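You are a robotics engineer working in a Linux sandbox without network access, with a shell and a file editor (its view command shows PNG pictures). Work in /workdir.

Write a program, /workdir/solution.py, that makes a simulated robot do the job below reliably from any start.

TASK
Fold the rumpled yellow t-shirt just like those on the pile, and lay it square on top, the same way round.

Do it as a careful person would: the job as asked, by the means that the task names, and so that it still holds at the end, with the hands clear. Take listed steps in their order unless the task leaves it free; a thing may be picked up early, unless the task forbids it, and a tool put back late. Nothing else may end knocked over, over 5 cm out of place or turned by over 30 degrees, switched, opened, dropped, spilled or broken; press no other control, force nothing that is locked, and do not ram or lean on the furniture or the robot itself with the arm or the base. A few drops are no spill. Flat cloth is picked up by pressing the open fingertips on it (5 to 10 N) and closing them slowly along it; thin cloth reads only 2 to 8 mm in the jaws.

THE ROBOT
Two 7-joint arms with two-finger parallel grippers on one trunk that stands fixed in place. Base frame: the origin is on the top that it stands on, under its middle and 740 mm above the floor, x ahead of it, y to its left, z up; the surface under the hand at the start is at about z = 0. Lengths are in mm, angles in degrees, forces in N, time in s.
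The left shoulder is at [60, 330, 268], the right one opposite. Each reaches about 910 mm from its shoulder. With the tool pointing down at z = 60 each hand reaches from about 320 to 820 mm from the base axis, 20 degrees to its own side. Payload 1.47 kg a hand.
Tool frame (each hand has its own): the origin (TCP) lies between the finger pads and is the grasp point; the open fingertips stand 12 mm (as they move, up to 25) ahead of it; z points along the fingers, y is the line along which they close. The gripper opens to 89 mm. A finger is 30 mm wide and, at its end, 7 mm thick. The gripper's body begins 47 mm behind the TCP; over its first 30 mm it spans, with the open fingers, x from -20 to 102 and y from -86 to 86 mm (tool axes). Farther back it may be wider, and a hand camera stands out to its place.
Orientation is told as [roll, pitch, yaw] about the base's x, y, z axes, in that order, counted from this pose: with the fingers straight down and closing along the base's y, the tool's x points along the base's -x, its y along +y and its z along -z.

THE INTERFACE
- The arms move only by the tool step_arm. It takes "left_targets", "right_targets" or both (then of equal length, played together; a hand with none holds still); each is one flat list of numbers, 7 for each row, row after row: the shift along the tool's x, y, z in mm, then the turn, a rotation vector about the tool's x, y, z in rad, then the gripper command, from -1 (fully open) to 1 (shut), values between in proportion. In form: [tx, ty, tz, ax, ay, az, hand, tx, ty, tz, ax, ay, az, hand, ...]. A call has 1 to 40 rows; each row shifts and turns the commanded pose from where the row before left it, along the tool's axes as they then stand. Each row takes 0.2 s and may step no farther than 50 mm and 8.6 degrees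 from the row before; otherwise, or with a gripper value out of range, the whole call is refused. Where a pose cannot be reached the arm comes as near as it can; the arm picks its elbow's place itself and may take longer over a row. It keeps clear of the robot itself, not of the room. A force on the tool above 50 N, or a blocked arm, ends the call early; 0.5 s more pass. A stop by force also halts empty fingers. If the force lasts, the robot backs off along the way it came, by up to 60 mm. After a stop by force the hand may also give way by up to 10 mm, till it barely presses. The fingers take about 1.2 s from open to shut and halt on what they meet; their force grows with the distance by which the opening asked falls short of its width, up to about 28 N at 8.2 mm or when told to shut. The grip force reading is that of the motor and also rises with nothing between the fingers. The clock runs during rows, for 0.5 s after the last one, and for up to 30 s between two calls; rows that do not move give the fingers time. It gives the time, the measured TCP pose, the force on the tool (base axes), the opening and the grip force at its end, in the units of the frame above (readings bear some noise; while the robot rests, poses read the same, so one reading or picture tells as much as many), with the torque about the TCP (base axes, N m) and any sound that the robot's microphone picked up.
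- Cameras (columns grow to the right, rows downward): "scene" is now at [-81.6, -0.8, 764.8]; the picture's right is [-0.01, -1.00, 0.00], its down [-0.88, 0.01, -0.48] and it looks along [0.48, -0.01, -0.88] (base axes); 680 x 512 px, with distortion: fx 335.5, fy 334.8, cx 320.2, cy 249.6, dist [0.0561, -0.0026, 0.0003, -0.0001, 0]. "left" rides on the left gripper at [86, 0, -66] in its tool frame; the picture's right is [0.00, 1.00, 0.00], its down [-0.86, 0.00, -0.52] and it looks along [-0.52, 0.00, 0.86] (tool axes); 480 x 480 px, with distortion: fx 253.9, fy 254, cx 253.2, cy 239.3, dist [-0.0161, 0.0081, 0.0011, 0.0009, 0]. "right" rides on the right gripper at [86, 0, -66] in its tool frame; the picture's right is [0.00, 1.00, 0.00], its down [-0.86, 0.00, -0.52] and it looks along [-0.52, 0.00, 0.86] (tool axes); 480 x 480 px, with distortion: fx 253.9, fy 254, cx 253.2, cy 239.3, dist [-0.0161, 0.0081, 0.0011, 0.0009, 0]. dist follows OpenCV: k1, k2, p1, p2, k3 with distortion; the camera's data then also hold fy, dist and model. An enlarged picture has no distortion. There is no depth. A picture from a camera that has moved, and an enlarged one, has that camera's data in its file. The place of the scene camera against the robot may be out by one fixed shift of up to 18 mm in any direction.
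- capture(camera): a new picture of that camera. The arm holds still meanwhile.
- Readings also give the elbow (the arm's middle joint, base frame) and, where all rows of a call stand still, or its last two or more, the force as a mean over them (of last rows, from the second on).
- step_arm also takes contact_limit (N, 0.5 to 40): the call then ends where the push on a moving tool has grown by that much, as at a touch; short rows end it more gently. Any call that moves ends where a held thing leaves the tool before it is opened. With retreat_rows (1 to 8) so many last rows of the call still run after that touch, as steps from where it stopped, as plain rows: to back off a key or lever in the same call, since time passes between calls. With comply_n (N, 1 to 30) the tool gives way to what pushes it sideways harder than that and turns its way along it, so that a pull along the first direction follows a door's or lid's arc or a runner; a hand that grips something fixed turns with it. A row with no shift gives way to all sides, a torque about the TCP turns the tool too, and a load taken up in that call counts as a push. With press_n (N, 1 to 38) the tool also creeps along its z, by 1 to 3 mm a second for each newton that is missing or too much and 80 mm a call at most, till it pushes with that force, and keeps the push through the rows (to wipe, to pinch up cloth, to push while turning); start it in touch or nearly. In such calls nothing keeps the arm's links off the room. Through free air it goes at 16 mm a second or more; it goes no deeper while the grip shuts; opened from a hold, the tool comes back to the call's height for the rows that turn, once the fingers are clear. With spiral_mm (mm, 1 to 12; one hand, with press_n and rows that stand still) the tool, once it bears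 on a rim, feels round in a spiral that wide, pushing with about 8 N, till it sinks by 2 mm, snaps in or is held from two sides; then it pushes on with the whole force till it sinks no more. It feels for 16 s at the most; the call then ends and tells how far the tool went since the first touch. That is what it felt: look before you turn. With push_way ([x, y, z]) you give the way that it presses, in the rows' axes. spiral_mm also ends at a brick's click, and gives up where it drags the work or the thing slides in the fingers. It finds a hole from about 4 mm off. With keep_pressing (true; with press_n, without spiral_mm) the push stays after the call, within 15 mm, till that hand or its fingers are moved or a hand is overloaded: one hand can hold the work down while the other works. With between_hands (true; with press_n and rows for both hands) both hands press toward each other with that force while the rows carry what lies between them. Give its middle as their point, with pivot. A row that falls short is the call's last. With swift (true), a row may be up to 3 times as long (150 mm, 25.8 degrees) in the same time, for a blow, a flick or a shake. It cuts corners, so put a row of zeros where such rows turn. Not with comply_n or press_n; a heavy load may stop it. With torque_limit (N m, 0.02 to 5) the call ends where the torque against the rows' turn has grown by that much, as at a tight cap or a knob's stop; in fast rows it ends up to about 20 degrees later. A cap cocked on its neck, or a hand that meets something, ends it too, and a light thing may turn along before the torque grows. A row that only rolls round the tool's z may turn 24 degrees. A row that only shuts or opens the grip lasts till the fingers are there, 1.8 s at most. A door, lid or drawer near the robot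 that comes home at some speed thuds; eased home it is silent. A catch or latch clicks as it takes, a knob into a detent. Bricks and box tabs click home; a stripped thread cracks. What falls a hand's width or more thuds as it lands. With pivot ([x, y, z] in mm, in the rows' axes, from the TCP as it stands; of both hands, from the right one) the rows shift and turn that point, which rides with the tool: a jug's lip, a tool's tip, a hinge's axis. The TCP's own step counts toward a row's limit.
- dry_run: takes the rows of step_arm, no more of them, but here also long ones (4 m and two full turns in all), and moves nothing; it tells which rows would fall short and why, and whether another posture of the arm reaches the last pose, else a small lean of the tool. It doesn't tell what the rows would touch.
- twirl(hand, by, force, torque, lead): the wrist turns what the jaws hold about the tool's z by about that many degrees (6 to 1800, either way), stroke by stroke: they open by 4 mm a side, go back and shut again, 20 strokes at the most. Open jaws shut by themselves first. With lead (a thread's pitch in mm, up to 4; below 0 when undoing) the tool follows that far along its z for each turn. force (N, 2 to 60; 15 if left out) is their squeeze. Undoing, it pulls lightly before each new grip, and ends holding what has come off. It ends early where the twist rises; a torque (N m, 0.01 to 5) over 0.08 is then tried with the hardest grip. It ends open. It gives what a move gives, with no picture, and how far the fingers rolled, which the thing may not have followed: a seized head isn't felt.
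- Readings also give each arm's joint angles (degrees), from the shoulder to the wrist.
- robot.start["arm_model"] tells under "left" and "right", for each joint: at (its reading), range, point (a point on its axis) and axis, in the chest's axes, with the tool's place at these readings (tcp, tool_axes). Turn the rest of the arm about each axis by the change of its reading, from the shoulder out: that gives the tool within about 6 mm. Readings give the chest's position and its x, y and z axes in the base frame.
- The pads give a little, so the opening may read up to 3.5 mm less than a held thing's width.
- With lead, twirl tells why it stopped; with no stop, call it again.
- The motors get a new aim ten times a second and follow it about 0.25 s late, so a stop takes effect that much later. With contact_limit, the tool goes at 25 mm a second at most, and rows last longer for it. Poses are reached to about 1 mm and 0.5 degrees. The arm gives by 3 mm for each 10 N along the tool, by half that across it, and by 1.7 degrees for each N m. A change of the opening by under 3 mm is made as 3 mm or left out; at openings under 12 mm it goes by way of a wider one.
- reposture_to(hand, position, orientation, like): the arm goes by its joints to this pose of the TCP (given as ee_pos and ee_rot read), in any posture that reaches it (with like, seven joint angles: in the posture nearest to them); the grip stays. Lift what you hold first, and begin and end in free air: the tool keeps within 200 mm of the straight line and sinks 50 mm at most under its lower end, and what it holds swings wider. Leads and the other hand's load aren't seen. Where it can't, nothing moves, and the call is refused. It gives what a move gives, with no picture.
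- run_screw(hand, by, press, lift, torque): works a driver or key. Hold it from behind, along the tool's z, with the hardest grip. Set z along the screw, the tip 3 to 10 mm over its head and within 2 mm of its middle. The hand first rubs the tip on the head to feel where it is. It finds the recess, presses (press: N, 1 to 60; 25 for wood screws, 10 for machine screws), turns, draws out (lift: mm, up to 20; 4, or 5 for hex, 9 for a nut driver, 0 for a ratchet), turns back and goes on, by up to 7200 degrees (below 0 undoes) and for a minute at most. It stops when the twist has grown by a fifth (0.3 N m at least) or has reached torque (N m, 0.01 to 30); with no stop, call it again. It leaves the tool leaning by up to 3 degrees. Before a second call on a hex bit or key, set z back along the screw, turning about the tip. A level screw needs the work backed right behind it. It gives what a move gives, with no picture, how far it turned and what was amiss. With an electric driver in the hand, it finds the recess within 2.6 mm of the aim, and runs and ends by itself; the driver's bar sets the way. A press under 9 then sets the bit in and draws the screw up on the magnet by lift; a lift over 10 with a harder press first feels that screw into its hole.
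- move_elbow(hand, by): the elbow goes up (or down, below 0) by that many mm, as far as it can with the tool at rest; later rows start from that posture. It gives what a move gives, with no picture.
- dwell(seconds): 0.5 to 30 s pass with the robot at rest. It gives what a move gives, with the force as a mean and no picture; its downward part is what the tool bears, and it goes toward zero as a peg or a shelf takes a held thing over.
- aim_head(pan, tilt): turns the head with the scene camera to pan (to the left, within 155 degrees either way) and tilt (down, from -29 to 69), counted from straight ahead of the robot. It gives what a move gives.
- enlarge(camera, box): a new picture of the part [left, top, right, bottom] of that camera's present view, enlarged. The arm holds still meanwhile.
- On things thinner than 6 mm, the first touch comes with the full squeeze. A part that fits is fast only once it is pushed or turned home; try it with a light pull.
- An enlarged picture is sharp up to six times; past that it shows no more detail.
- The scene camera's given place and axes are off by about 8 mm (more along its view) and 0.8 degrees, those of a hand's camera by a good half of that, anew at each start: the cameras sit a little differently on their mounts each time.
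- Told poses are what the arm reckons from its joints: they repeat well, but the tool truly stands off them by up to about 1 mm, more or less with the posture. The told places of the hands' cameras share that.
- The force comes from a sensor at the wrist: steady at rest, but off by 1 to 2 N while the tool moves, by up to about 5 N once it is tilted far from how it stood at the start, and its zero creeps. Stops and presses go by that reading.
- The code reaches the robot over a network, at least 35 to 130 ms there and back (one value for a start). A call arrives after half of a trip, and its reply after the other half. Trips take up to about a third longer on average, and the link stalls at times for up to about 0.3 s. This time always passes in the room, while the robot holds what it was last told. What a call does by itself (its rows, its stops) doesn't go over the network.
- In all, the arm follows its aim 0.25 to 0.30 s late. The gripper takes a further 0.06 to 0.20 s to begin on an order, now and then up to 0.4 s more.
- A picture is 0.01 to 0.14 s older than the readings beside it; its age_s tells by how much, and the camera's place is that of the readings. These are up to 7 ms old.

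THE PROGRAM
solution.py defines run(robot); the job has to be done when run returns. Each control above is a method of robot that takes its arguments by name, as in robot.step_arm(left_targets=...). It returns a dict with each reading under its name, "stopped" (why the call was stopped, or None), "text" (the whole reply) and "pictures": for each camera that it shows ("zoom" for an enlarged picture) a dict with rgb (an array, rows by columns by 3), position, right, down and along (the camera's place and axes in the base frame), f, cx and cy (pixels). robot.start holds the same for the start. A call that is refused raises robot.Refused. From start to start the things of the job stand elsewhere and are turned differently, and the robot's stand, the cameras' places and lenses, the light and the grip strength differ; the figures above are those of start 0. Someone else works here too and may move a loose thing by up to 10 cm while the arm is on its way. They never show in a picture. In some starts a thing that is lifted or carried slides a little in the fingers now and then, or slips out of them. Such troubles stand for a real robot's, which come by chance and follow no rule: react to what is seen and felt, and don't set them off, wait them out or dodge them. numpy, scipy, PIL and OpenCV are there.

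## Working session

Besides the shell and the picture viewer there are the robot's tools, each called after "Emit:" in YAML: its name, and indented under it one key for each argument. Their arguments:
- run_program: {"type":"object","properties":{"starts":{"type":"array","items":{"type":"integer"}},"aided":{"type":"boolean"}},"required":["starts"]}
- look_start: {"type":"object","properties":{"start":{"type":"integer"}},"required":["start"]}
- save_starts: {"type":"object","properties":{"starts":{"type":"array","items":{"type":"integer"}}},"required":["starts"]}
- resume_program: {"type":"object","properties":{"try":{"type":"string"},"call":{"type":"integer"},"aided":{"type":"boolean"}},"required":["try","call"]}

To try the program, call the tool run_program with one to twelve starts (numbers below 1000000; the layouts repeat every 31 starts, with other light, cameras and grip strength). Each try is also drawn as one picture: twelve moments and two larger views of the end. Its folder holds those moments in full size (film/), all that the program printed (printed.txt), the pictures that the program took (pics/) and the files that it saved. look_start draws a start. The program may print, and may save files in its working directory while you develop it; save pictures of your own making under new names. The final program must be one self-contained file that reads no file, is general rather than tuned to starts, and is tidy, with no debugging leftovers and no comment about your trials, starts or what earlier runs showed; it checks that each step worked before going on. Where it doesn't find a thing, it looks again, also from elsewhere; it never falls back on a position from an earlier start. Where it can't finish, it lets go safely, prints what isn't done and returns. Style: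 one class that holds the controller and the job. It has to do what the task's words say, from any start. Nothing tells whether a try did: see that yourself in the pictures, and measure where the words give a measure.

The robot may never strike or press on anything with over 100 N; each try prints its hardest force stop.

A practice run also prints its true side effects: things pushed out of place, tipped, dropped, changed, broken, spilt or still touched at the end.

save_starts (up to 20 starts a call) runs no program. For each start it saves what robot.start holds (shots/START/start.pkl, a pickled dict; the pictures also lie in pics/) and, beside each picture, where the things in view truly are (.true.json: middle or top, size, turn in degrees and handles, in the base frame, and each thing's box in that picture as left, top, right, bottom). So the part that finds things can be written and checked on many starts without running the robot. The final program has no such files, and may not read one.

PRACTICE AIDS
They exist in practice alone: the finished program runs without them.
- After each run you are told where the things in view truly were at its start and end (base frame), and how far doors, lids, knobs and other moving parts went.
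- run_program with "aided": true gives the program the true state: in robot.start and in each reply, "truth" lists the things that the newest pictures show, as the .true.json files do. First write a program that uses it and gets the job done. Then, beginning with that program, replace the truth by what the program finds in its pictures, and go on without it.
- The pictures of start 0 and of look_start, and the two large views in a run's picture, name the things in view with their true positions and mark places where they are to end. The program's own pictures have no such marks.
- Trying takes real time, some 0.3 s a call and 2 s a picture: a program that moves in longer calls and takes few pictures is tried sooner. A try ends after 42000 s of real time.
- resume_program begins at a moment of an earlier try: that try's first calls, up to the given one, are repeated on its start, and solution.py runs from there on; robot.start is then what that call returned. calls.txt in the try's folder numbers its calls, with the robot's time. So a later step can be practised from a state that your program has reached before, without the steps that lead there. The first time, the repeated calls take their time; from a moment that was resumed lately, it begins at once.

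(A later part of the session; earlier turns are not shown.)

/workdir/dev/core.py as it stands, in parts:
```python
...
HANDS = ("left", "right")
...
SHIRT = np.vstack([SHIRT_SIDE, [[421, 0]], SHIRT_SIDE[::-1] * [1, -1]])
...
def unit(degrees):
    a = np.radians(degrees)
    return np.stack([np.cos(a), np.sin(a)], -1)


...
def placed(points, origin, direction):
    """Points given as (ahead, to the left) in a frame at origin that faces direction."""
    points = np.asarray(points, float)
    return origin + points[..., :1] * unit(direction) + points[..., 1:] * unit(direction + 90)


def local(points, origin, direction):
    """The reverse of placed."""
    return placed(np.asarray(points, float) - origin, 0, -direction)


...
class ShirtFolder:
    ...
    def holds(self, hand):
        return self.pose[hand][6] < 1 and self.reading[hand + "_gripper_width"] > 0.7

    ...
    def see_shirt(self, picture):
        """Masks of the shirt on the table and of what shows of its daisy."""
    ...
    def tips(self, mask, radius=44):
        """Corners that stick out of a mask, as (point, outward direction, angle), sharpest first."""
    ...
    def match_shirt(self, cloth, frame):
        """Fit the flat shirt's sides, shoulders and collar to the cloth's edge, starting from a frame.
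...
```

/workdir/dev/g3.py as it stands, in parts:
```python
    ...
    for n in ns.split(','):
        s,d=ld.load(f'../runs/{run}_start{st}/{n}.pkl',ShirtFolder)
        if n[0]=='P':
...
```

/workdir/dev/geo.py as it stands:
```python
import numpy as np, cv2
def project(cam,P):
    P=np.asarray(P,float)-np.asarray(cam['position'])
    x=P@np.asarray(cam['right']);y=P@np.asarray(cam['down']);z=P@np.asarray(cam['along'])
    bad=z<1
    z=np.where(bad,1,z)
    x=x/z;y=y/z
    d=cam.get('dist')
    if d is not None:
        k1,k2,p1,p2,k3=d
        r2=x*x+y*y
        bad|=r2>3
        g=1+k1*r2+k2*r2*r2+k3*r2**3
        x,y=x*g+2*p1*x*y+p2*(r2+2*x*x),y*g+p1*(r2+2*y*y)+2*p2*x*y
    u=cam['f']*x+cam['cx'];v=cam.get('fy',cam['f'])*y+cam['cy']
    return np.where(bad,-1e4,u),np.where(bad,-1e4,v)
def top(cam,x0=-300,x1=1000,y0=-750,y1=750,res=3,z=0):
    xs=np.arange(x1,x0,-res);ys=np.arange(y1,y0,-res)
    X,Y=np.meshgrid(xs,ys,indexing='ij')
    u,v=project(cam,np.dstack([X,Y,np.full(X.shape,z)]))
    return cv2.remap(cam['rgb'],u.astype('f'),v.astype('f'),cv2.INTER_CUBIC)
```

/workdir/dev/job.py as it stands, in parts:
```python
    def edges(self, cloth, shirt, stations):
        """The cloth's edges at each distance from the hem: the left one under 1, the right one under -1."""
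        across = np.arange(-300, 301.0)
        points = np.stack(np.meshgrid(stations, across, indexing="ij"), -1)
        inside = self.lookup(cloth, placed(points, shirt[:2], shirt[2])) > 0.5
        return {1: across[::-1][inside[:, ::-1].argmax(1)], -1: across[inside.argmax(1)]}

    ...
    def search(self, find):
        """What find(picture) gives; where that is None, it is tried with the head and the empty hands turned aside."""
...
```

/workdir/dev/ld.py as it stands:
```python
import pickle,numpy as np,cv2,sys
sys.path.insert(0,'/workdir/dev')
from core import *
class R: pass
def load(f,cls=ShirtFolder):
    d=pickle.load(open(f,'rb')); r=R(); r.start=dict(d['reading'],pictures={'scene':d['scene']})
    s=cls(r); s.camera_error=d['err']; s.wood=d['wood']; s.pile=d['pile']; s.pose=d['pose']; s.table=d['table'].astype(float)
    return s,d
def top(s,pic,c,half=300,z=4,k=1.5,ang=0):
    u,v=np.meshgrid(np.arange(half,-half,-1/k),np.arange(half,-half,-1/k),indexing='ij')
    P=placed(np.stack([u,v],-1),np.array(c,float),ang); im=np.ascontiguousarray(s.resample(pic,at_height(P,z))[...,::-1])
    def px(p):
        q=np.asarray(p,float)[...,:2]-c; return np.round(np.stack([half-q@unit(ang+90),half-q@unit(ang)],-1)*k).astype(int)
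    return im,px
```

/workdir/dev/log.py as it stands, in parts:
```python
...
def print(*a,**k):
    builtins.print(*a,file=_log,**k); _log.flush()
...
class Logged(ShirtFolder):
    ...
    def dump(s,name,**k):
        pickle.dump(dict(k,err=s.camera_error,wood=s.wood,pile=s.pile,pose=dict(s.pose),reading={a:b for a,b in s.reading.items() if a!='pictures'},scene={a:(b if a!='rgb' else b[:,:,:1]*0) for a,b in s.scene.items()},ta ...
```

View /tmp/a.png

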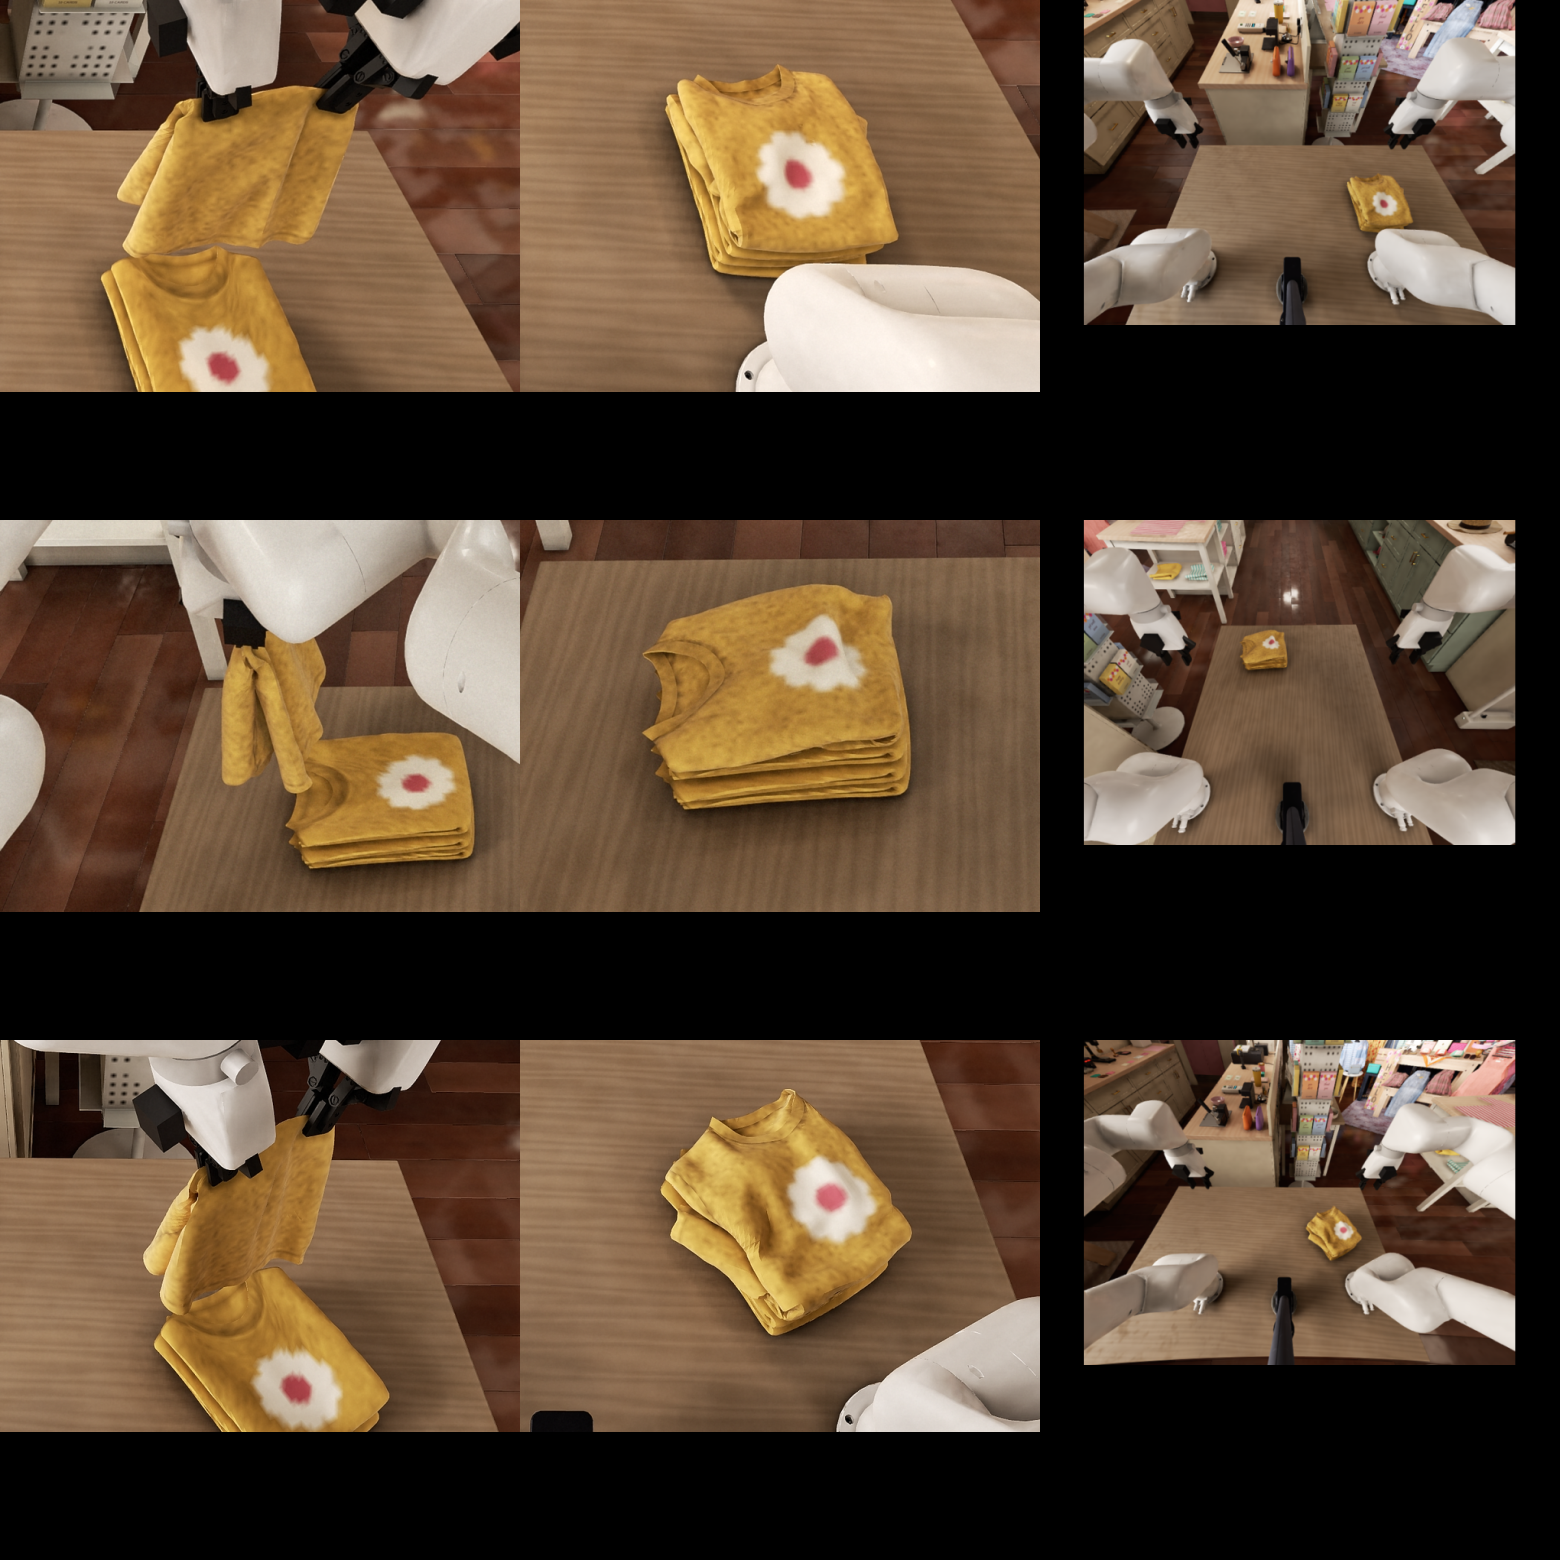

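```bash
cd /workdir/dev; cat > g4.py <<'E'
"""g4.py cols k run_start:Lnn,... : top views with tips, held points and the pinch that followed"""
import sys,re,numpy as np,cv2
exec(open('core.py').read()+open('job.py').read())
import ld
cols,k=int(sys.argv[1]),float(sys.argv[2]); ims=[]
for a in sys.argv[3:]:
    r,ns=a.split(':'); run,st=r.split('_'); L=open(f'../runs/{run}_start{st}/log.txt').read()
    for n in ns.split(','):
        s,d=ld.load(f'../runs/{run}_start{st}/{n}.pkl',ShirtFolder); s.reading=d['reading']
        cloth=s.see_shirt(d['pic'])[0]; c=s.grid[cloth].mean(0); im,px=ld.top(s,d['pic'],c,300,k=k)
        for t in s.tips(cloth): cv2.line(im,tuple(px(t[0]).tolist()),tuple(px(t[0]+25*unit(t[1])).tolist()),(255,255,255),1); cv2.putText(im,str(int(t[2])),tuple(px(t[0]+25*unit(t[1])).tolist()),0,.35,(255,255,255),1)
        for h in HANDS:
            if s.holds(h): cv2.circle(im,tuple(px(s.pose[h][:2]).tolist()),4,(255,0,0),-1)
        rest=L.split('dump '+n)[1]; m=re.search(r'\ntake (\{.*\}) (\d+)',rest); hang=re.search(r'\nhanging (.{12})',rest)
        if m:
            for h,p in eval(m[1]).items(): cv2.circle(im,tuple(px(p[:2]).tolist()),5,(0,0,255),2); cv2.putText(im,h[0],tuple(px(np.add(p[:2],15)).tolist()),0,.5,(0,0,255),2)
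        cv2.putText(im,f"{st}{n} c{m[2] if m else ''} > {hang[1] if hang else ''}",(3,13),0,.45,(255,255,0),1); ims.append(cv2.resize(im,(int(600*k),)*2))
while len(ims)%cols: ims.append(ims[0]*0)
cv2.imwrite('/tmp/a.png',np.vstack([np.hstack(ims[i:i+cols]) for i in range(0,len(ims),cols)]))
E
python g4.py 6 0.5 017_186:L04,L05,L09 017_187:L06,L09,L10,L12 017_196:L04,L05 017_200:L04,L05,L06,L07,L08 017_202:L04,L05,L06,L07 017_207:L05,L06,L07,L08,L09 017_216:L05,L06,L07,L08 017_203:L04 017_198:L11 017_213:L04; grep -B8 -A3 "left the tool; the c" ../runs/017_start186/log.txt | cut -c1-200 | head -30; awk '/dump L09/,/Starting/' ../runs/017_start187/log.txt | cut -c1-230
```

```text
dump L09
t=167.0  rows=1 
     l [461, 387, 36, -70, 0, 0, 45] at [461.1, 387.9, 35.5] miss 1.3 F [0.2, 0.2, 0.3] w 44.7 0.1 q [18, 10, -26, 143, 9, 28, -85]
take {'left': [668.0, 300.0, 30.0, 36.0, 0.0, 0.0, 50.0]} 38
t=170.0 {'swift': True} rows=11 
     l [668, 300, 30, 36, 0, 0, 50] at [668.1, 302.1, 28.8] miss 2.5 F [0.0, 0.1, 0.2] w 50.7 0.1 q [27, 46, -30, 91, 28, 51, 23]
t=173.9 {'press_n': 7} rows=9 
     l [668, 302, 29, 36, 0, 0, 0] at [669.9, 300.6, 25.1] miss 4.2 F [1.2, -1.4, 6.0] w 1.6 27.8 q [26, 46, -30, 91, 28, 50, 22]
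t=175.7 {'swift': True} rows=9 STOP stopped in row 5 (left hand): the held thing left the tool; the commanded pose is now the 
     l [588, 383, 520, 90, 0, 0, 0] at [637.1, 334.0, 261.0] miss 268.2 F [-0.4, 0.3, 0.4] w 0.0 20.6 q [34, 26, -45, 84, 19, 77, 62]
     r [588, -71, 520, 90, 0, 0, 0] at [512.6, -103.1, 265.7] miss 267.2 F [0.5, 0.0, -0.6] w 3.6 28.0 q [75, 9, -52, 103, 8, 71, -53]
   TEXT left joints allow a turn about the tool's z of: [250.0, -130.0] | right joints allow a turn about the tool's z of: [260.0, -120.0] | stopped in row 5 (left hand): the held thing left the tool;
Starting over: stopped in row 5 (left hand): the held thing left the tool; the commanded pose is now the measured one.
t=177.4  rows=1 
     l [637, 334, 261, 74, 0, 0, 45] at [637.2, 333.9, 261.0] miss 0.1 F [-0.2, 0.3, 0.4] w 45.2 0.0 q [34, 26, -44, 84, 19, 77, 62]
t=179.7 {'swift': True} rows=5 
dump L09
t=152.0  rows=1 
     l [287, 331, 34, -91, 0, 0, 45] at [288.2, 331.5, 35.6] miss 1.8 F [-0.2, -0.1, 0.1] w 45.1 0.0 q [8, -23, -12, 178, -12, 25, -83]
take {'left': [473.0, 125.0, 30.0, 19.0, 0.0, 0.0, 50.0]} 176
t=155.9 {'swift': True} rows=12 
     l [473, 125, 30, 19, 0, 0, 50] at [476.6, 126.9, 30.4] miss 3.8 F [-0.3, -0.3, 0.2] w 51.1 0.0 q [11, 19, 14, 130, -9, 32, 52]
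t=160.1 {'press_n': 7} rows=9 
     l [477, 127, 30, 20, 0, 0, 0] at [476.9, 125.3, 24.3] miss 6.1 F [-1.4, -0.9, 9.5] w 0.0 20.4 q [12, 20, 14, 130, -10, 31, 53]
Starting over: a pinch caught nothing.
```

View /tmp/a.png

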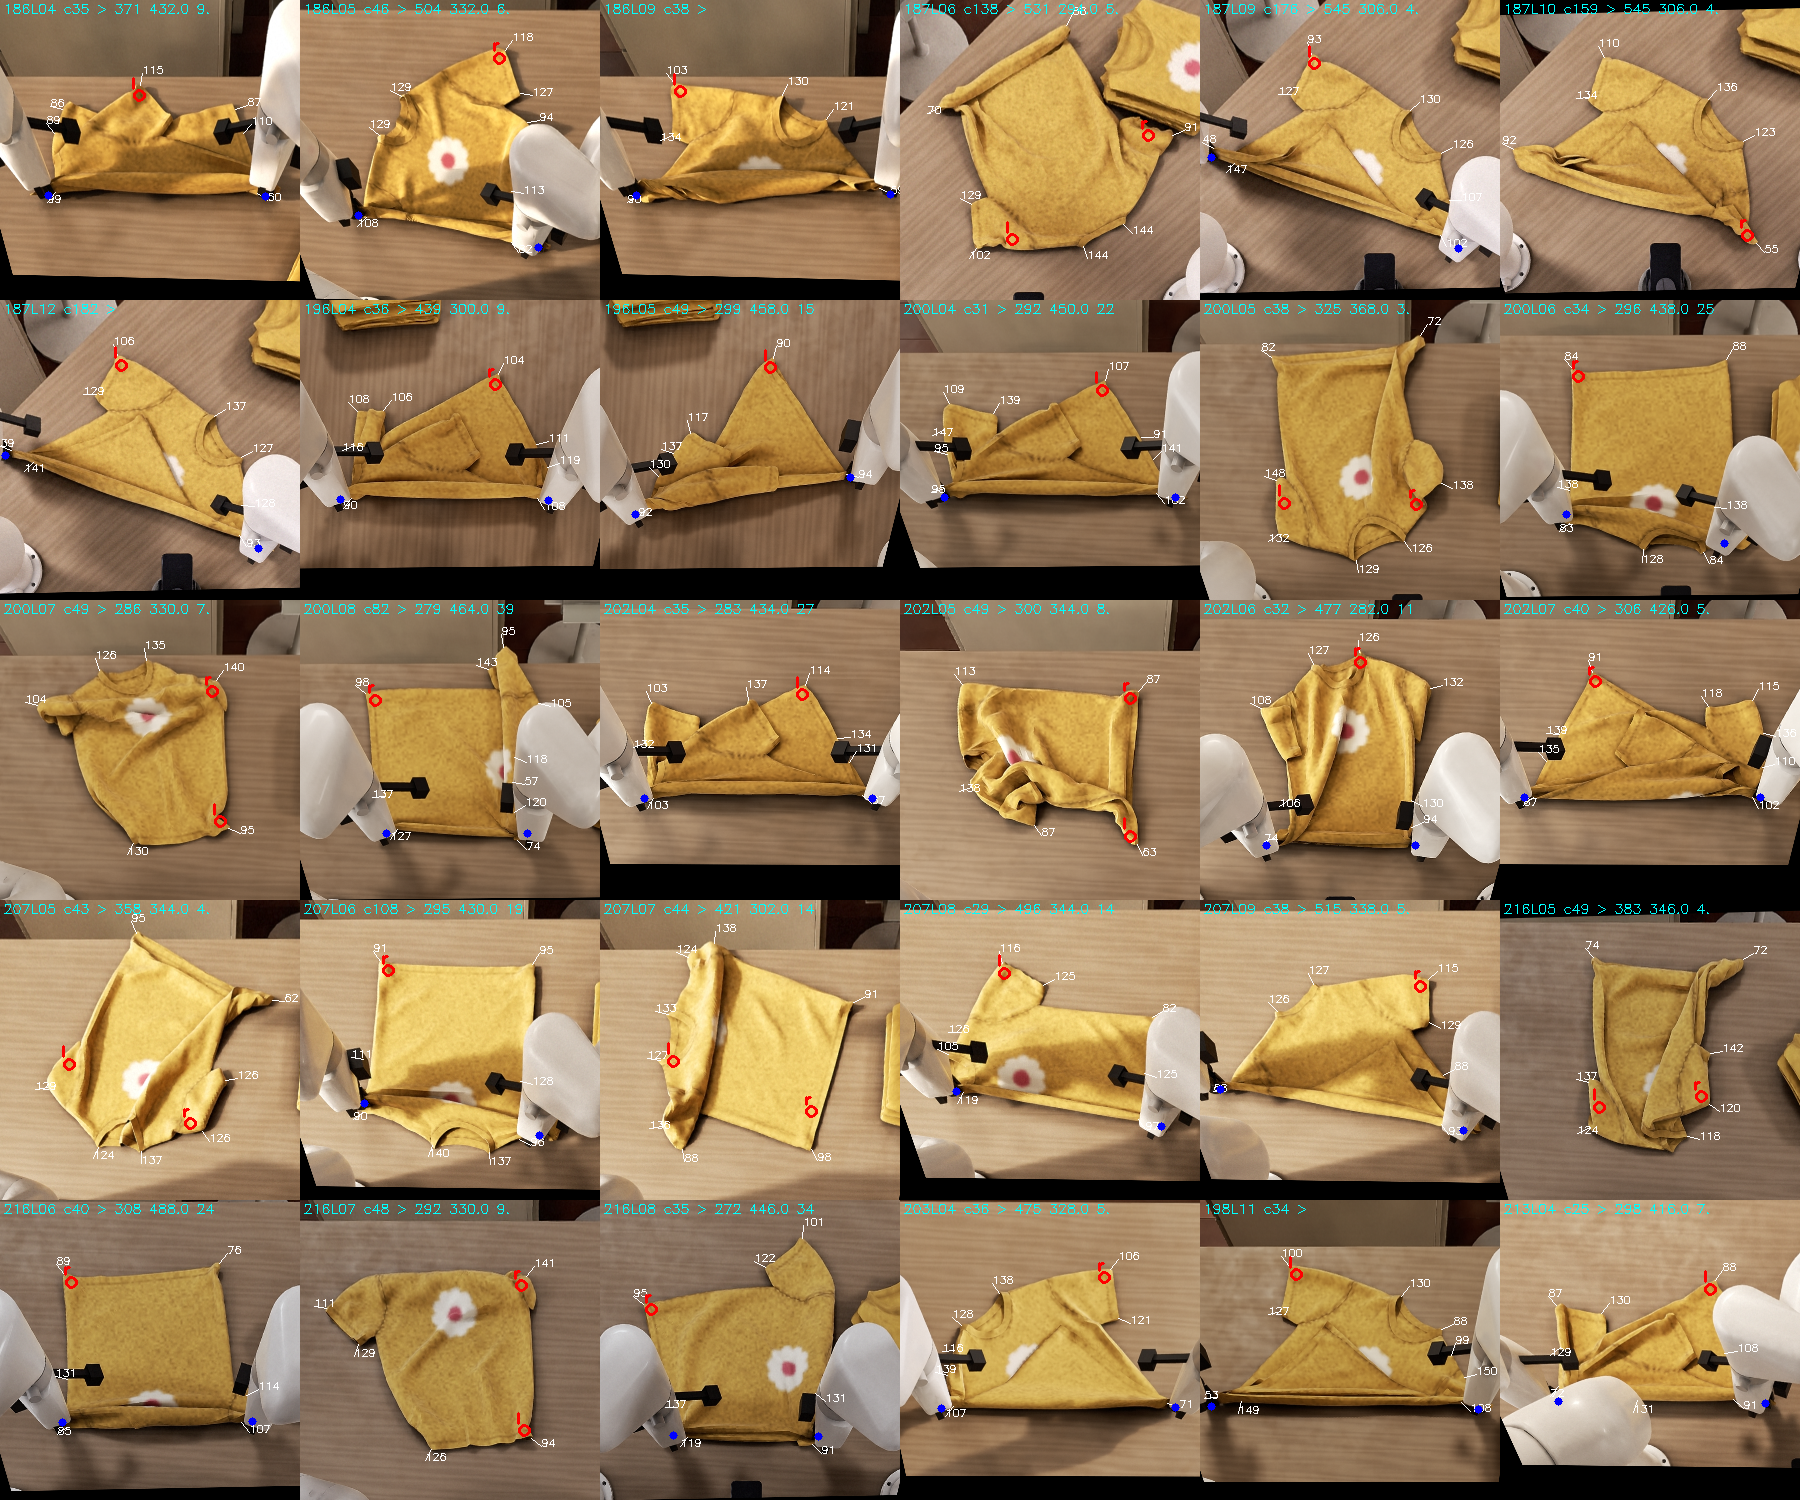

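```bash
cd /workdir/dev; python - <<'E'
import glob,re,numpy as np,collections
W=collections.defaultdict(list); dur=[]
for f in sorted(glob.glob('../runs/01[67]_start*/log.txt')):
    L=open(f).read().split('\n'); kind='?'; t0=0
    for i,l in enumerate(L):
        if l.startswith(('take','tuck','stack','side','pair')): kind=l.split()[0]+('2' if l.startswith('take') and 'left' in l and 'right' in l else '')
        m=re.match(r't=([\d.]+)',l)
        if m:
            t=float(m[1])
            if 'press_n' in l:
                dur.append((kind,t-t0))
                for k in L[i+1:i+3]:
                    w=re.search(r' w ([\d.]+) ([\d.]+)',k)
                    if w and k.startswith('     '): W[kind].append(float(w[1]))
            t0=t
for k,v in W.items(): print(k,len(v),np.percentile(v,[0,2,5,10,25,50,75,95,100]).round(1),sorted(v)[:8],'dur',np.percentile([d for q,d in dur if q==k],[10,50,90]).round(1))
E
grep -hE "STOP" ../runs/01[67]_start*/log.txt | grep -v contact_limit | cut -c1-150; grep -h "Starting" ../runs/01[67]_start*/log.txt | cut -c1-70| sort | uniq -c; sed -n '/dump L08/,/dump L09/p' ../runs/016_start127/log.txt | cut -c1-170
```

```text
take 134 [0.  1.7 2.9 3.2 3.7 4.3 4.8 6.8 7.1] [0.0, 1.1, 1.6, 1.7, 2.4, 2.8, 2.8, 2.9] dur [3.8 4.3 8.4]
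take2 158 [2.  2.7 3.1 3.3 3.6 4.4 4.8 7.6 8.9] [2.0, 2.1, 2.3, 2.7, 2.7, 3.1, 3.1, 3.1] dur [4.4 5.2 9.2]
tuck 20 [3.1 3.3 3.6 3.6 3.6 3.8 4.1 7.6 8. ] [3.1, 3.6, 3.6, 3.6, 3.6, 3.6, 3.6, 3.6] dur [4.4 4.9 8.6]
stack 8 [6.3 6.4 6.4 6.6 6.7 6.8 6.9 7.1 7.2] [6.3, 6.7, 6.7, 6.8, 6.9, 6.9, 7.0, 7.2] dur [4.2 4.8 7.9]
side 6 [3.7 3.7 3.7 3.7 3.8 4.1 5.9 7.  7.1] [3.7, 3.7, 4.1, 4.1, 6.5, 7.1] dur [4.4 4.6 4.9]
pair 2 [3.7 3.8 3.9 4.  4.5 5.2 6.  6.6 6.8] [3.7, 6.8] dur [4.6 4.6 4.6]
t=175.7 {'swift': True} rows=9 STOP stopped in row 5 (left hand): the held thing left the tool; the commanded pose is now the 
t=113.9 {'swift': True} rows=9 STOP stopped in row 9 (right hand): the force on the tool passed its limit at 50 N (the reading
      1 Starting over: a pinch caught nothing.
      2 Starting over: a side of the shirt does not lie spread out.
      1 Starting over: stopped in row 5 (left hand): the held thing left the t
      1 Starting over: stopped in row 9 (right hand): the force on the tool pa
      1 Starting over: the shirt does not come to lie flat.
      5 Starting over: the shirt does not lie flat.
      1 Starting over: the shirt slipped out of the fingers.
      6 Starting over: the shirt's hem did not come free.
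dump L08
flat [178.   3.  -4.] 667 0.998 6328.0 [265.   3.]
tuck 1 23
t=162.4 {'swift': True} rows=10 
     l [198, 88, 30, -3, 0, 0, 50] at [197.6, 88.9, 30.4] miss 0.5 F [-0.2, 0.4, 0.7] w 50.3 0.1 q [16, -14, 52, 167, 27, 25, 38]
     r [575, 65, 30, -4, 0, 0, 50] at [573.5, 66.0, 32.1] miss 2.2 F [0.2, 0.5, 0.2] w 49.2 0.2 q [51, 50, -19, 79, 18, 54, 31]
t=167.2 {'press_n': 7} rows=9 
     l [198, 88, 30, -3, 0, 0, 0] at [199.1, 87.2, 28.8] miss 2.4 F [0.0, -0.6, 5.8] w 5.2 27.9 q [15, -13, 52, 167, 27, 23, 38]
     r [574, 66, 32, -3, 0, 0, 0] at [575.2, 67.1, 27.4] miss 4.9 F [-0.1, -0.6, 7.9] w 3.7 27.8 q [51, 50, -19, 78, 18, 54, 31]
t=171.8  rows=19 
     l [198, 101, 35, -3, -3, -45, 0] at [197.3, 102.5, 32.2] miss 3.1 F [1.4, -0.1, 0.5] w 4.8 27.8 q [34, -13, 14, 172, 83, 32, -32]
     r [574, 78, 34, -4, -3, -45, 0] at [572.6, 78.0, 28.8] miss 5.4 F [-0.3, 0.1, 1.4] w 3.7 28.2 q [60, 72, -28, 43, -5, 83, 51]
t=173.0  rows=3 
     l [197, 102, 41, -3, -3, -45, 24] at [197.4, 102.9, 41.1] miss 0.5 F [0.6, 0.1, -0.1] w 24.1 0.1 q [34, -16, 14, 173, 79, 33, -28]
     r [573, 78, 37, -3, -2, -45, 24] at [572.4, 77.3, 37.0] miss 0.8 F [0.1, 0.4, 0.0] w 23.7 0.0 q [60, 72, -28, 44, -5, 83, 51]
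t=174.3  rows=3 
     l [206, 125, 79, -3, -3, -45, 24] at [206.0, 125.4, 79.0] miss 0.6 F [0.6, 0.2, 0.0] w 24.1 0.0 q [26, -30, 10, 175, 57, 45, -14]
     r [563, 102, 74, -3, -2, -45, 24] at [563.3, 101.2, 74.5] miss 1.1 F [0.7, 0.2, 0.4] w 23.7 0.1 q [62, 68, -28, 45, -5, 84, 52]
t=177.1 {'swift': True} rows=10 
     l [370, 340, 330, 0, 0, 0, 50] at [370.4, 340.7, 329.2] miss 1.1 F [-0.4, 0.3, 0.8] w 50.3 0.0 q [-3, -33, 0, 130, 0, 83, -2]
     r [370, -340, 330, 0, 0, 0, 50] at [368.2, -340.8, 328.5] miss 2.5 F [0.0, 0.5, -0.5] w 50.0 0.2 q [42, -41, -31, 130, -19, 87, 19]
zoom
dump L09
```

```bash
cd /workdir/dev; python - <<'E'
import pickle,numpy as np
L=pickle.load(open('layouts.pkl','rb'))
print(type(L),len(L)); x=L[0]; print({k:(getattr(v,'shape',None) if hasattr(v,'shape') and v.size>12 else v) for k,v in x.items()} if isinstance(x,dict) else x)
E
sed -n 1,60p mock.py | cut -c1-200; cat mklay.py | cut -c1-220
```

```text
<class 'list'> 31
{'table': array([[ 686.13874176,  540.19394474],
       [-108.74017589,  526.31928162],
       [ -87.84964538, -670.49840948],
       [ 707.02927227, -656.62374636]]), 'pile': array([ 280., -265.,  -29.]), 'heap': array([[276., -11.],
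       [240.,  98.]])}
"""crude offline stand-in for the robot: for catching logic / reach bugs only"""
import numpy as np,cv2,pickle,json,sys,os
from scipy.spatial.transform import Rotation as Rot
from scipy.spatial import Delaunay
import kin
from geo import project
HALF=np.array([[0,0],[0,150],[270,146],[255,205],[355,232],[402,150],[430,62],[412,0]],float)
if os.path.exists('/workdir/dev/half.npy'): HALF=np.load('/workdir/dev/half.npy')
POLY=np.vstack([HALF[1:],HALF[-2:0:-1]*[1,-1]])
def mesh(h=26):
    B=[]
    for a,b in zip(POLY,np.roll(POLY,-1,0)):
        n=max(1,int(round(np.linalg.norm(b-a)/h))); B+=[a+(b-a)*k/n for k in range(n)]
    c=POLY.astype('f')
    I=[(x,y+(h/2 if i%2 else 0)) for i,x in enumerate(np.arange(0,460,h*.87)) for y in np.arange(-260,261,h)]
    V=np.array(B+[p for p in I if cv2.pointPolygonTest(c,tuple(map(float,p)),True)>h*.55])
    T=Delaunay(V).simplices
    T=np.array([t for t in T if cv2.pointPolygonTest(c,tuple(map(float,V[t].mean(0))),True)>1])
    E={}
    for t in T:
        for k in range(3): E.setdefault(tuple(sorted((t[k],t[k-1]))),[]).append(t[k-2])
    return V,T,np.array(list(E)),np.array([v for v in E.values() if len(v)==2])
def layouts():
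    return pickle.load(open('/workdir/dev/layouts.pkl','rb'))
class Refused(Exception): pass
class Mock:
    Refused=Refused
    def __init__(s,start,out=None,flat=None):
        s.out=out; s.n=0; s.clock=0; s.rng=np.random.default_rng(start); s.issues=[]
        st=pickle.load(open(f'/workdir/shots/{start%31}/start.pkl','rb')); L=layouts()[start%31]
        s.tablepoly,s.pile,heap=L['table'],L['pile'].copy(),L['heap']
        s.cam={k:v for k,v in st['pictures']['scene'].items() if k!='rgb'}
        s.err=np.r_[s.rng.normal(0,7,3),s.rng.normal(0,.008,3)]
        s.q={h:np.array(st[h+'_joint angles']) for h in('left','right')}
        s.cmd={h:kin.fk(h,s.q[h])[:2] for h in s.q}; s.cur=dict(s.cmd); s.w={h:88.8 for h in s.q}; s.held={h:None for h in s.q}; s.F={h:np.zeros(3) for h in s.q}
        s.V,s.T,s.E,s.B=mesh(); V=s.V
        s.rest=np.linalg.norm(V[s.E[:,0]]-V[s.E[:,1]],axis=1); s.brest=np.linalg.norm(V[s.B[:,0]]-V[s.B[:,1]],axis=1)
        s.A=np.zeros((len(V),len(s.E)),'f'); s.A[s.E[:,0],np.arange(len(s.E))]=1; s.A[s.E[:,1],np.arange(len(s.E))]=-1
        from scipy.sparse import csr_matrix
        s.A=csr_matrix(s.A)
        s.key=[np.argmin(np.linalg.norm(V-p,axis=1)) for p in(HALF[1],HALF[1]*[1,-1],HALF[4],HALF[4]*[1,-1],HALF[-1])]
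        s.land=np.zeros(len(V))
        from scipy.sparse.csgraph import shortest_path
        s.G=np.linalg.norm(V[:,None]-V,axis=-1)
        if flat is None:
            U=V-[215,0]; tri=lambda x,a:np.abs((x-a)%(4*a)-2*a)-a
            X=np.c_[tri(U[:,0]+.3*U[:,1],85),tri(U[:,1]-.2*U[:,0]+20,80)]; X[:,0]+=np.maximum(0,40-s.G[s.key[4]]*.6)*np.sign(X[s.key[4],0])
            a=np.arctan2(*(heap[1]-heap[0])[::-1])-np.arctan2(*X[s.key[4]][::-1])
            X=X@np.array([[np.cos(a),np.sin(a)],[-np.sin(a),np.cos(a)]])+heap[0]; s.awake=0
        else:
            a=np.radians(flat[2]); X=((V-[215,0])*[1,-1])@np.array([[np.cos(a),np.sin(a)],[-np.sin(a),np.cos(a)]])+flat[:2]; s.awake=0
        s.X=np.c_[X,np.full(len(V),2.)]; s.vel=s.X*0
        s.start=s.reading(); s.start['pictures']={'scene':s.render(s.cam)}; s.start['arm_model']=st['arm_model']
    def floor(s,X):
        a=np.radians(s.pile[2]); d=(X[:,:2]-s.pile[:2])@np.array([[np.cos(a),-np.sin(a)],[np.sin(a),np.cos(a)]])
        return np.where((abs(d[:,0])<112)&(abs(d[:,1])<92)&(X[:,2]>40),64,2.)
    def sim(s,old,dur):
        s.clock+=dur
        if any(v is not None for v in s.held.values()): s.awake=1.
        if s.awake<=0: return
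import pickle,json,numpy as np
from core import *
class Rb: pass
out=[]
for s in range(31):
    r=Rb(); r.start=pickle.load(open(f'../shots/{s}/start.pkl','rb'))
    f=ShirtFolder(r); log=[]; f.note=lambda *a:log.append(a); f.find_table(f.scene)
    E=[l[1:] for l in log if l[0]=='edge']; off=[e[2] if e[1]>60 else None for e in E]
    for k in range(4):
        if off[k] is None:
            o=[off[(k+1)%4],off[(k+3)%4]]
            full=(800 if sum(o)>1000 else 1200) if None not in o else (800 if abs(wrap(E[k][0]-180))<30 else 1200)
            off[k]=full-off[(k+2)%4]
    poly=np.array([[250,0]+off[k]*unit(E[k][0])+off[(k+1)%4]*unit(E[(k+1)%4][0]) for k in range(4)])
    t=sum([json.load(open(f'../shots/{s}/pics/000_{c}.true.json'))['things'] for c in ('scene','left','right')],[])
    sh=[x for x in t if x['name']=='daisy t-shirt'][0]; p=[x for x in t if 'folded' in x['name'] and x['centre'][2]>45]
    pile=np.r_[p[0]['centre'][:2],p[0]['yaw']+90] if p else f.find_pile(f.scene,62)[:3]
    out.append(dict(table=poly,pile=pile,heap=np.array([sh['centre'][:2],sh['neck'][:2]])))
    print(s,np.round(poly.min(0)),np.round(poly.max(0)),np.round(pile),end='\n' if s%2 else ' | ')
pickle.dump(out,open('layouts.pkl','wb'))
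```

```bash
cd /workdir/dev; for r in 011 012 013; do echo "== $r"; sed -n '/^class Exp/,$p' ../runs/${r}_start30/solution.py | sed -n '/def cross/,$p' | cut -c1-240 | head -32; done; python - <<'E'
import glob,cv2,numpy as np
ims=[]
for r,ns in (('011',(129,134,138,143)),('012',(133,138,146,151,159)),('013',(132,137,145))):
    for n in ns:
        im=cv2.imread(f'../runs/{r}_start30/pics/{n}_zoom.png'); k=400/max(im.shape[:2]); im=cv2.resize(im,None,fx=k,fy=k,interpolation=cv2.INTER_AREA); o=np.zeros((320,400,3),np.uint8); im=im[:320]; o[:im.shape[0],:im.shape[1]]=im; cv2.putText(o,f'{r} {n}',(3,14),0,.5,(255,255,0),1); ims.append(o)
cv2.imwrite('/tmp/a.png',np.vstack([np.hstack(ims[i:i+4]) for i in range(0,12,4)]))
E
```

```text
== 011
== 012
    def cross(s,F,cloth,c=212,W=50,lean=40):
        r,l=s.edges(cloth,F,np.array([c*1.]));pts=placed([[c,l[0]-17],[c,r[0]+17]],F[:2],F[2]); out=-unit(F[2]); al=unit(bearing(pts[1]-pts[0]))
        plans=[]
        for order in(HANDS,HANDS[::-1]):
            opt={}
            for h,p,k in zip(order,pts,(-1,1)):
                q=p+3*k*al; a=-12*k*al
                opt[h]=[[s.tip_pose(h,p,9,hd,a,W),s.tip_pose(h,q-10*out,50,hd,a),s.tip_pose(h,q-110*out,235,hd,a),s.tip_pose(h,q-205*out,225,hd,a),
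                         s.tip_pose(h,q-190*out,190,hd,a),s.tip_pose(h,q-70*out,66,hd,a-lean/2*out),s.tip_pose(h,q-14*out,20,hd,a-lean*out)] for hd in s.headings(h,p,F[2]+90)]
            plans.append(s.choose(opt))
        cost,P=min(plans,key=lambda p:p[0]); print('cross',cost)
        s.pinch({h:p[0] for h,p in P.items()})
        s.travel({h:p[1:4] for h,p in P.items()},30)
        s.zoom(at_height(placed(SHIRT[[1,4,8,11,13]],F[:2],F[2]),np.array([0,250,250,0,250]))); s.cam(*HANDS)
        s.travel({h:p[4:] for h,p in P.items()},22)
        s.withdraw(HANDS,30)
    def carry(s,B,size,W=40):
        loc=np.array([[size[0]/2-62,size[1]/2-17],[-size[0]/2+26,size[1]/2-17]]); top=s.pile[3]+8
        turn=wrap(s.pile[2]-B[2]); out=unit(s.pile[2]+90); opt={}
        for h,l,k in zip(HANDS,loc,(1,-1)):
            p=placed(l,B[:2],B[2]); inw=-unit(B[2]+90); o=[]
            for hd in s.headings(h,p,B[2]+90):
                a=lambda d:-12*k*unit(d)
                path=[s.tip_pose(h,p,12,hd,a(B[2]),W),s.tip_pose(h,p+20*inw,50,hd,a(B[2])),s.tip_pose(h,p+110*inw,200,hd,a(B[2]))]
                q=placed(l,s.pile[:2],s.pile[2]); c0=placed([loc[:,0].mean(),loc[0,1]-110],B[:2],B[2]); c1=placed([loc[:,0].mean(),loc[0,1]-165],s.pile[:2],s.pile[2])
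                for f in(.25,.5,.75,1):
                    d=B[2]+f*turn; c=c0+f*(c1-c0)
                    path.append(s.tip_pose(h,placed([l[0]-loc[:,0].mean()+3*k,0],c,d),280,hd+f*turn,a(d)))
                q=q+3*k*unit(s.pile[2])
                path+=[s.tip_pose(h,q-160*out,top+165,hd+turn,a(d)),s.tip_pose(h,q-40*out,top+40,hd+turn,a(d)),s.tip_pose(h,q,top+10,hd+turn,a(d))]
                o.append(path)
            opt[h]=o
== 013
    def cross(s,F,cloth,c=212,W=50,inset=38):
        r,l=s.edges(cloth,F,np.array([c*1.]));pts=placed([[c,l[0]-inset],[c,r[0]+inset]],F[:2],F[2]); out=-unit(F[2]); al=unit(bearing(pts[1]-pts[0]))
        opt={}
        for h,p,k,lean in zip(HANDS[::-1],pts,(-1,1),(-10,40)):
            q=p+2*k*al; a=-18*k*al; hd=bearing(k*al); hd=bearing(p-SHOULDER[h])+wrap(hd-bearing(p-SHOULDER[h]))
            opt[h]=[[s.tip_pose(h,p,11,hd,a,W),s.tip_pose(h,q-10*out,50,hd,a),s.tip_pose(h,q-70*out,225,hd,a),s.tip_pose(h,q-205*out,225,hd,a),
                     s.tip_pose(h,q-190*out,190,hd,a),s.tip_pose(h,q-70*out,66,hd,a-lean/2*out),s.tip_pose(h,q-14*out,20,hd,a-lean*out)]]
        cost,P=s.choose(opt); print('cross',cost,s.clearance({h:p[0] for h,p in P.items()}))
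        s.pinch({h:p[0] for h,p in P.items()})
        s.travel({h:p[1:3] for h,p in P.items()},40)
        s.zoom(at_height(P['left'][2][:2]+[0,-50]+150*unit(np.arange(0,360,45)),np.array([0,250]*4))); s.cam(*HANDS)
        s.travel({h:p[3:] for h,p in P.items()},[40,30,30,24])
        s.withdraw(HANDS,30)
    def script(s):
        F=np.array([669,98,175.])
        s.under(F,1,(14,392),80,over=14,H=180)
        cloth=s.under(F,-1,(14,392),76,over=4,H=175)
        s.cross(F,cloth)
        s.measure_bundle(F)
```

View /tmp/a.png

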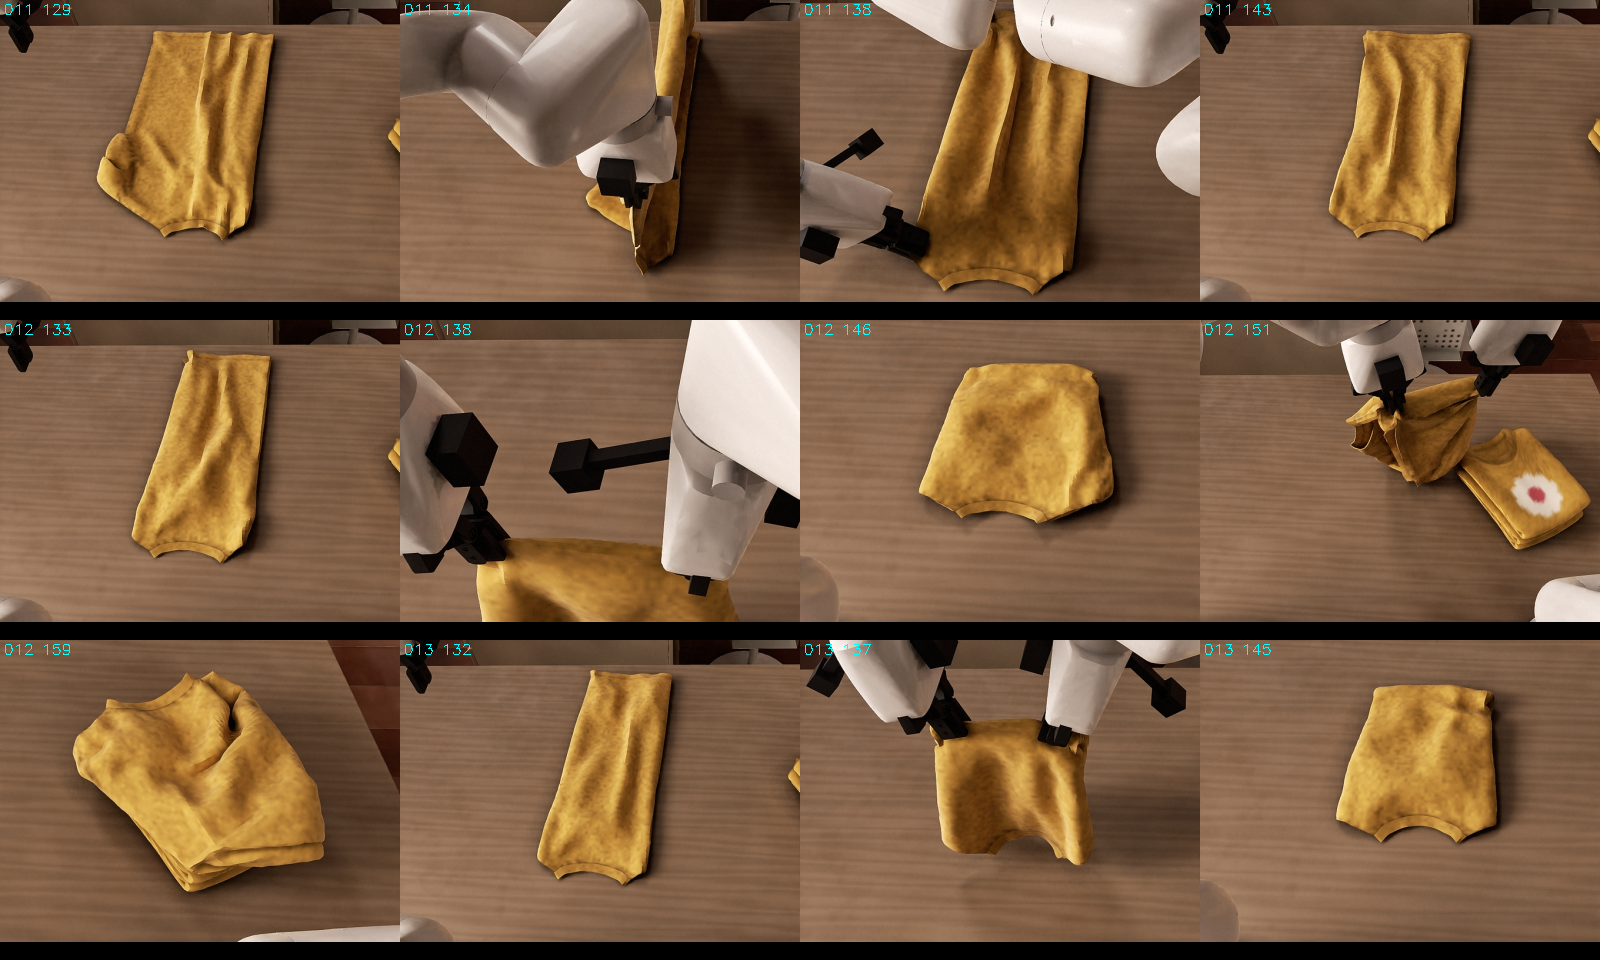

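```bash
cd /workdir/dev; cat > g5.py <<'E'
"""g5.py cols k RUN... : all flat lays with the matched outline; caches them in /tmp/flats.pkl"""
import sys,re,glob,pickle,numpy as np,cv2
exec(open('core.py').read()+open('job.py').read())
import ld
cols,k=int(sys.argv[1]),float(sys.argv[2]); ims=[]; out=[]
for run in sys.argv[3:]:
  for r in sorted(glob.glob(f'../runs/{run}_start*')):
    L=open(r+'/log.txt').read()
    for m in re.finditer(r'dump (L\d+)\nflat \[(.*?)\]',L):
        s,d=ld.load(f'{r}/{m[1]}.pkl',ShirtFolder); s.reading=d['reading']; f=np.array(m[2].split(),float)
        cloth,daisy=s.see_shirt(d['pic']); sh,q=s.match_shirt(cloth,f)
        if q<0.55: continue
        im,px=ld.top(s,d['pic'],placed([220,0],sh[:2],sh[2]),270,k=k,ang=sh[2]); cv2.polylines(im,[px(placed(SHIRT,sh[:2],sh[2]))],True,(255,0,0),1)
        e=s.edges(cloth,sh,np.arange(70.,231,20)); D=local(s.grid[daisy],sh[:2],sh[2])
        name=r.split('start')[1]+m[1]; out.append((r,m[1],sh))
        cv2.putText(im,f"{name} {q:.2f} w{(e[1]-e[-1]).min():.0f}",(3,13),0,.45,(255,255,0),1)
        if len(D): cv2.putText(im,f"{len(D)*4} {D.mean(0).round()}",(3,28),0,.45,(255,255,0),1)
        ims.append(cv2.resize(im,(int(540*k),)*2))
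pickle.dump(out,open('/tmp/flats.pkl','wb'))
while len(ims)%cols: ims.append(ims[0]*0)
cv2.imwrite('/tmp/a.png',np.vstack([np.hstack(ims[i:i+cols]) for i in range(0,len(ims),cols)]))
E
python g5.py 7 0.48 016 017
```

```text
(no output)
```

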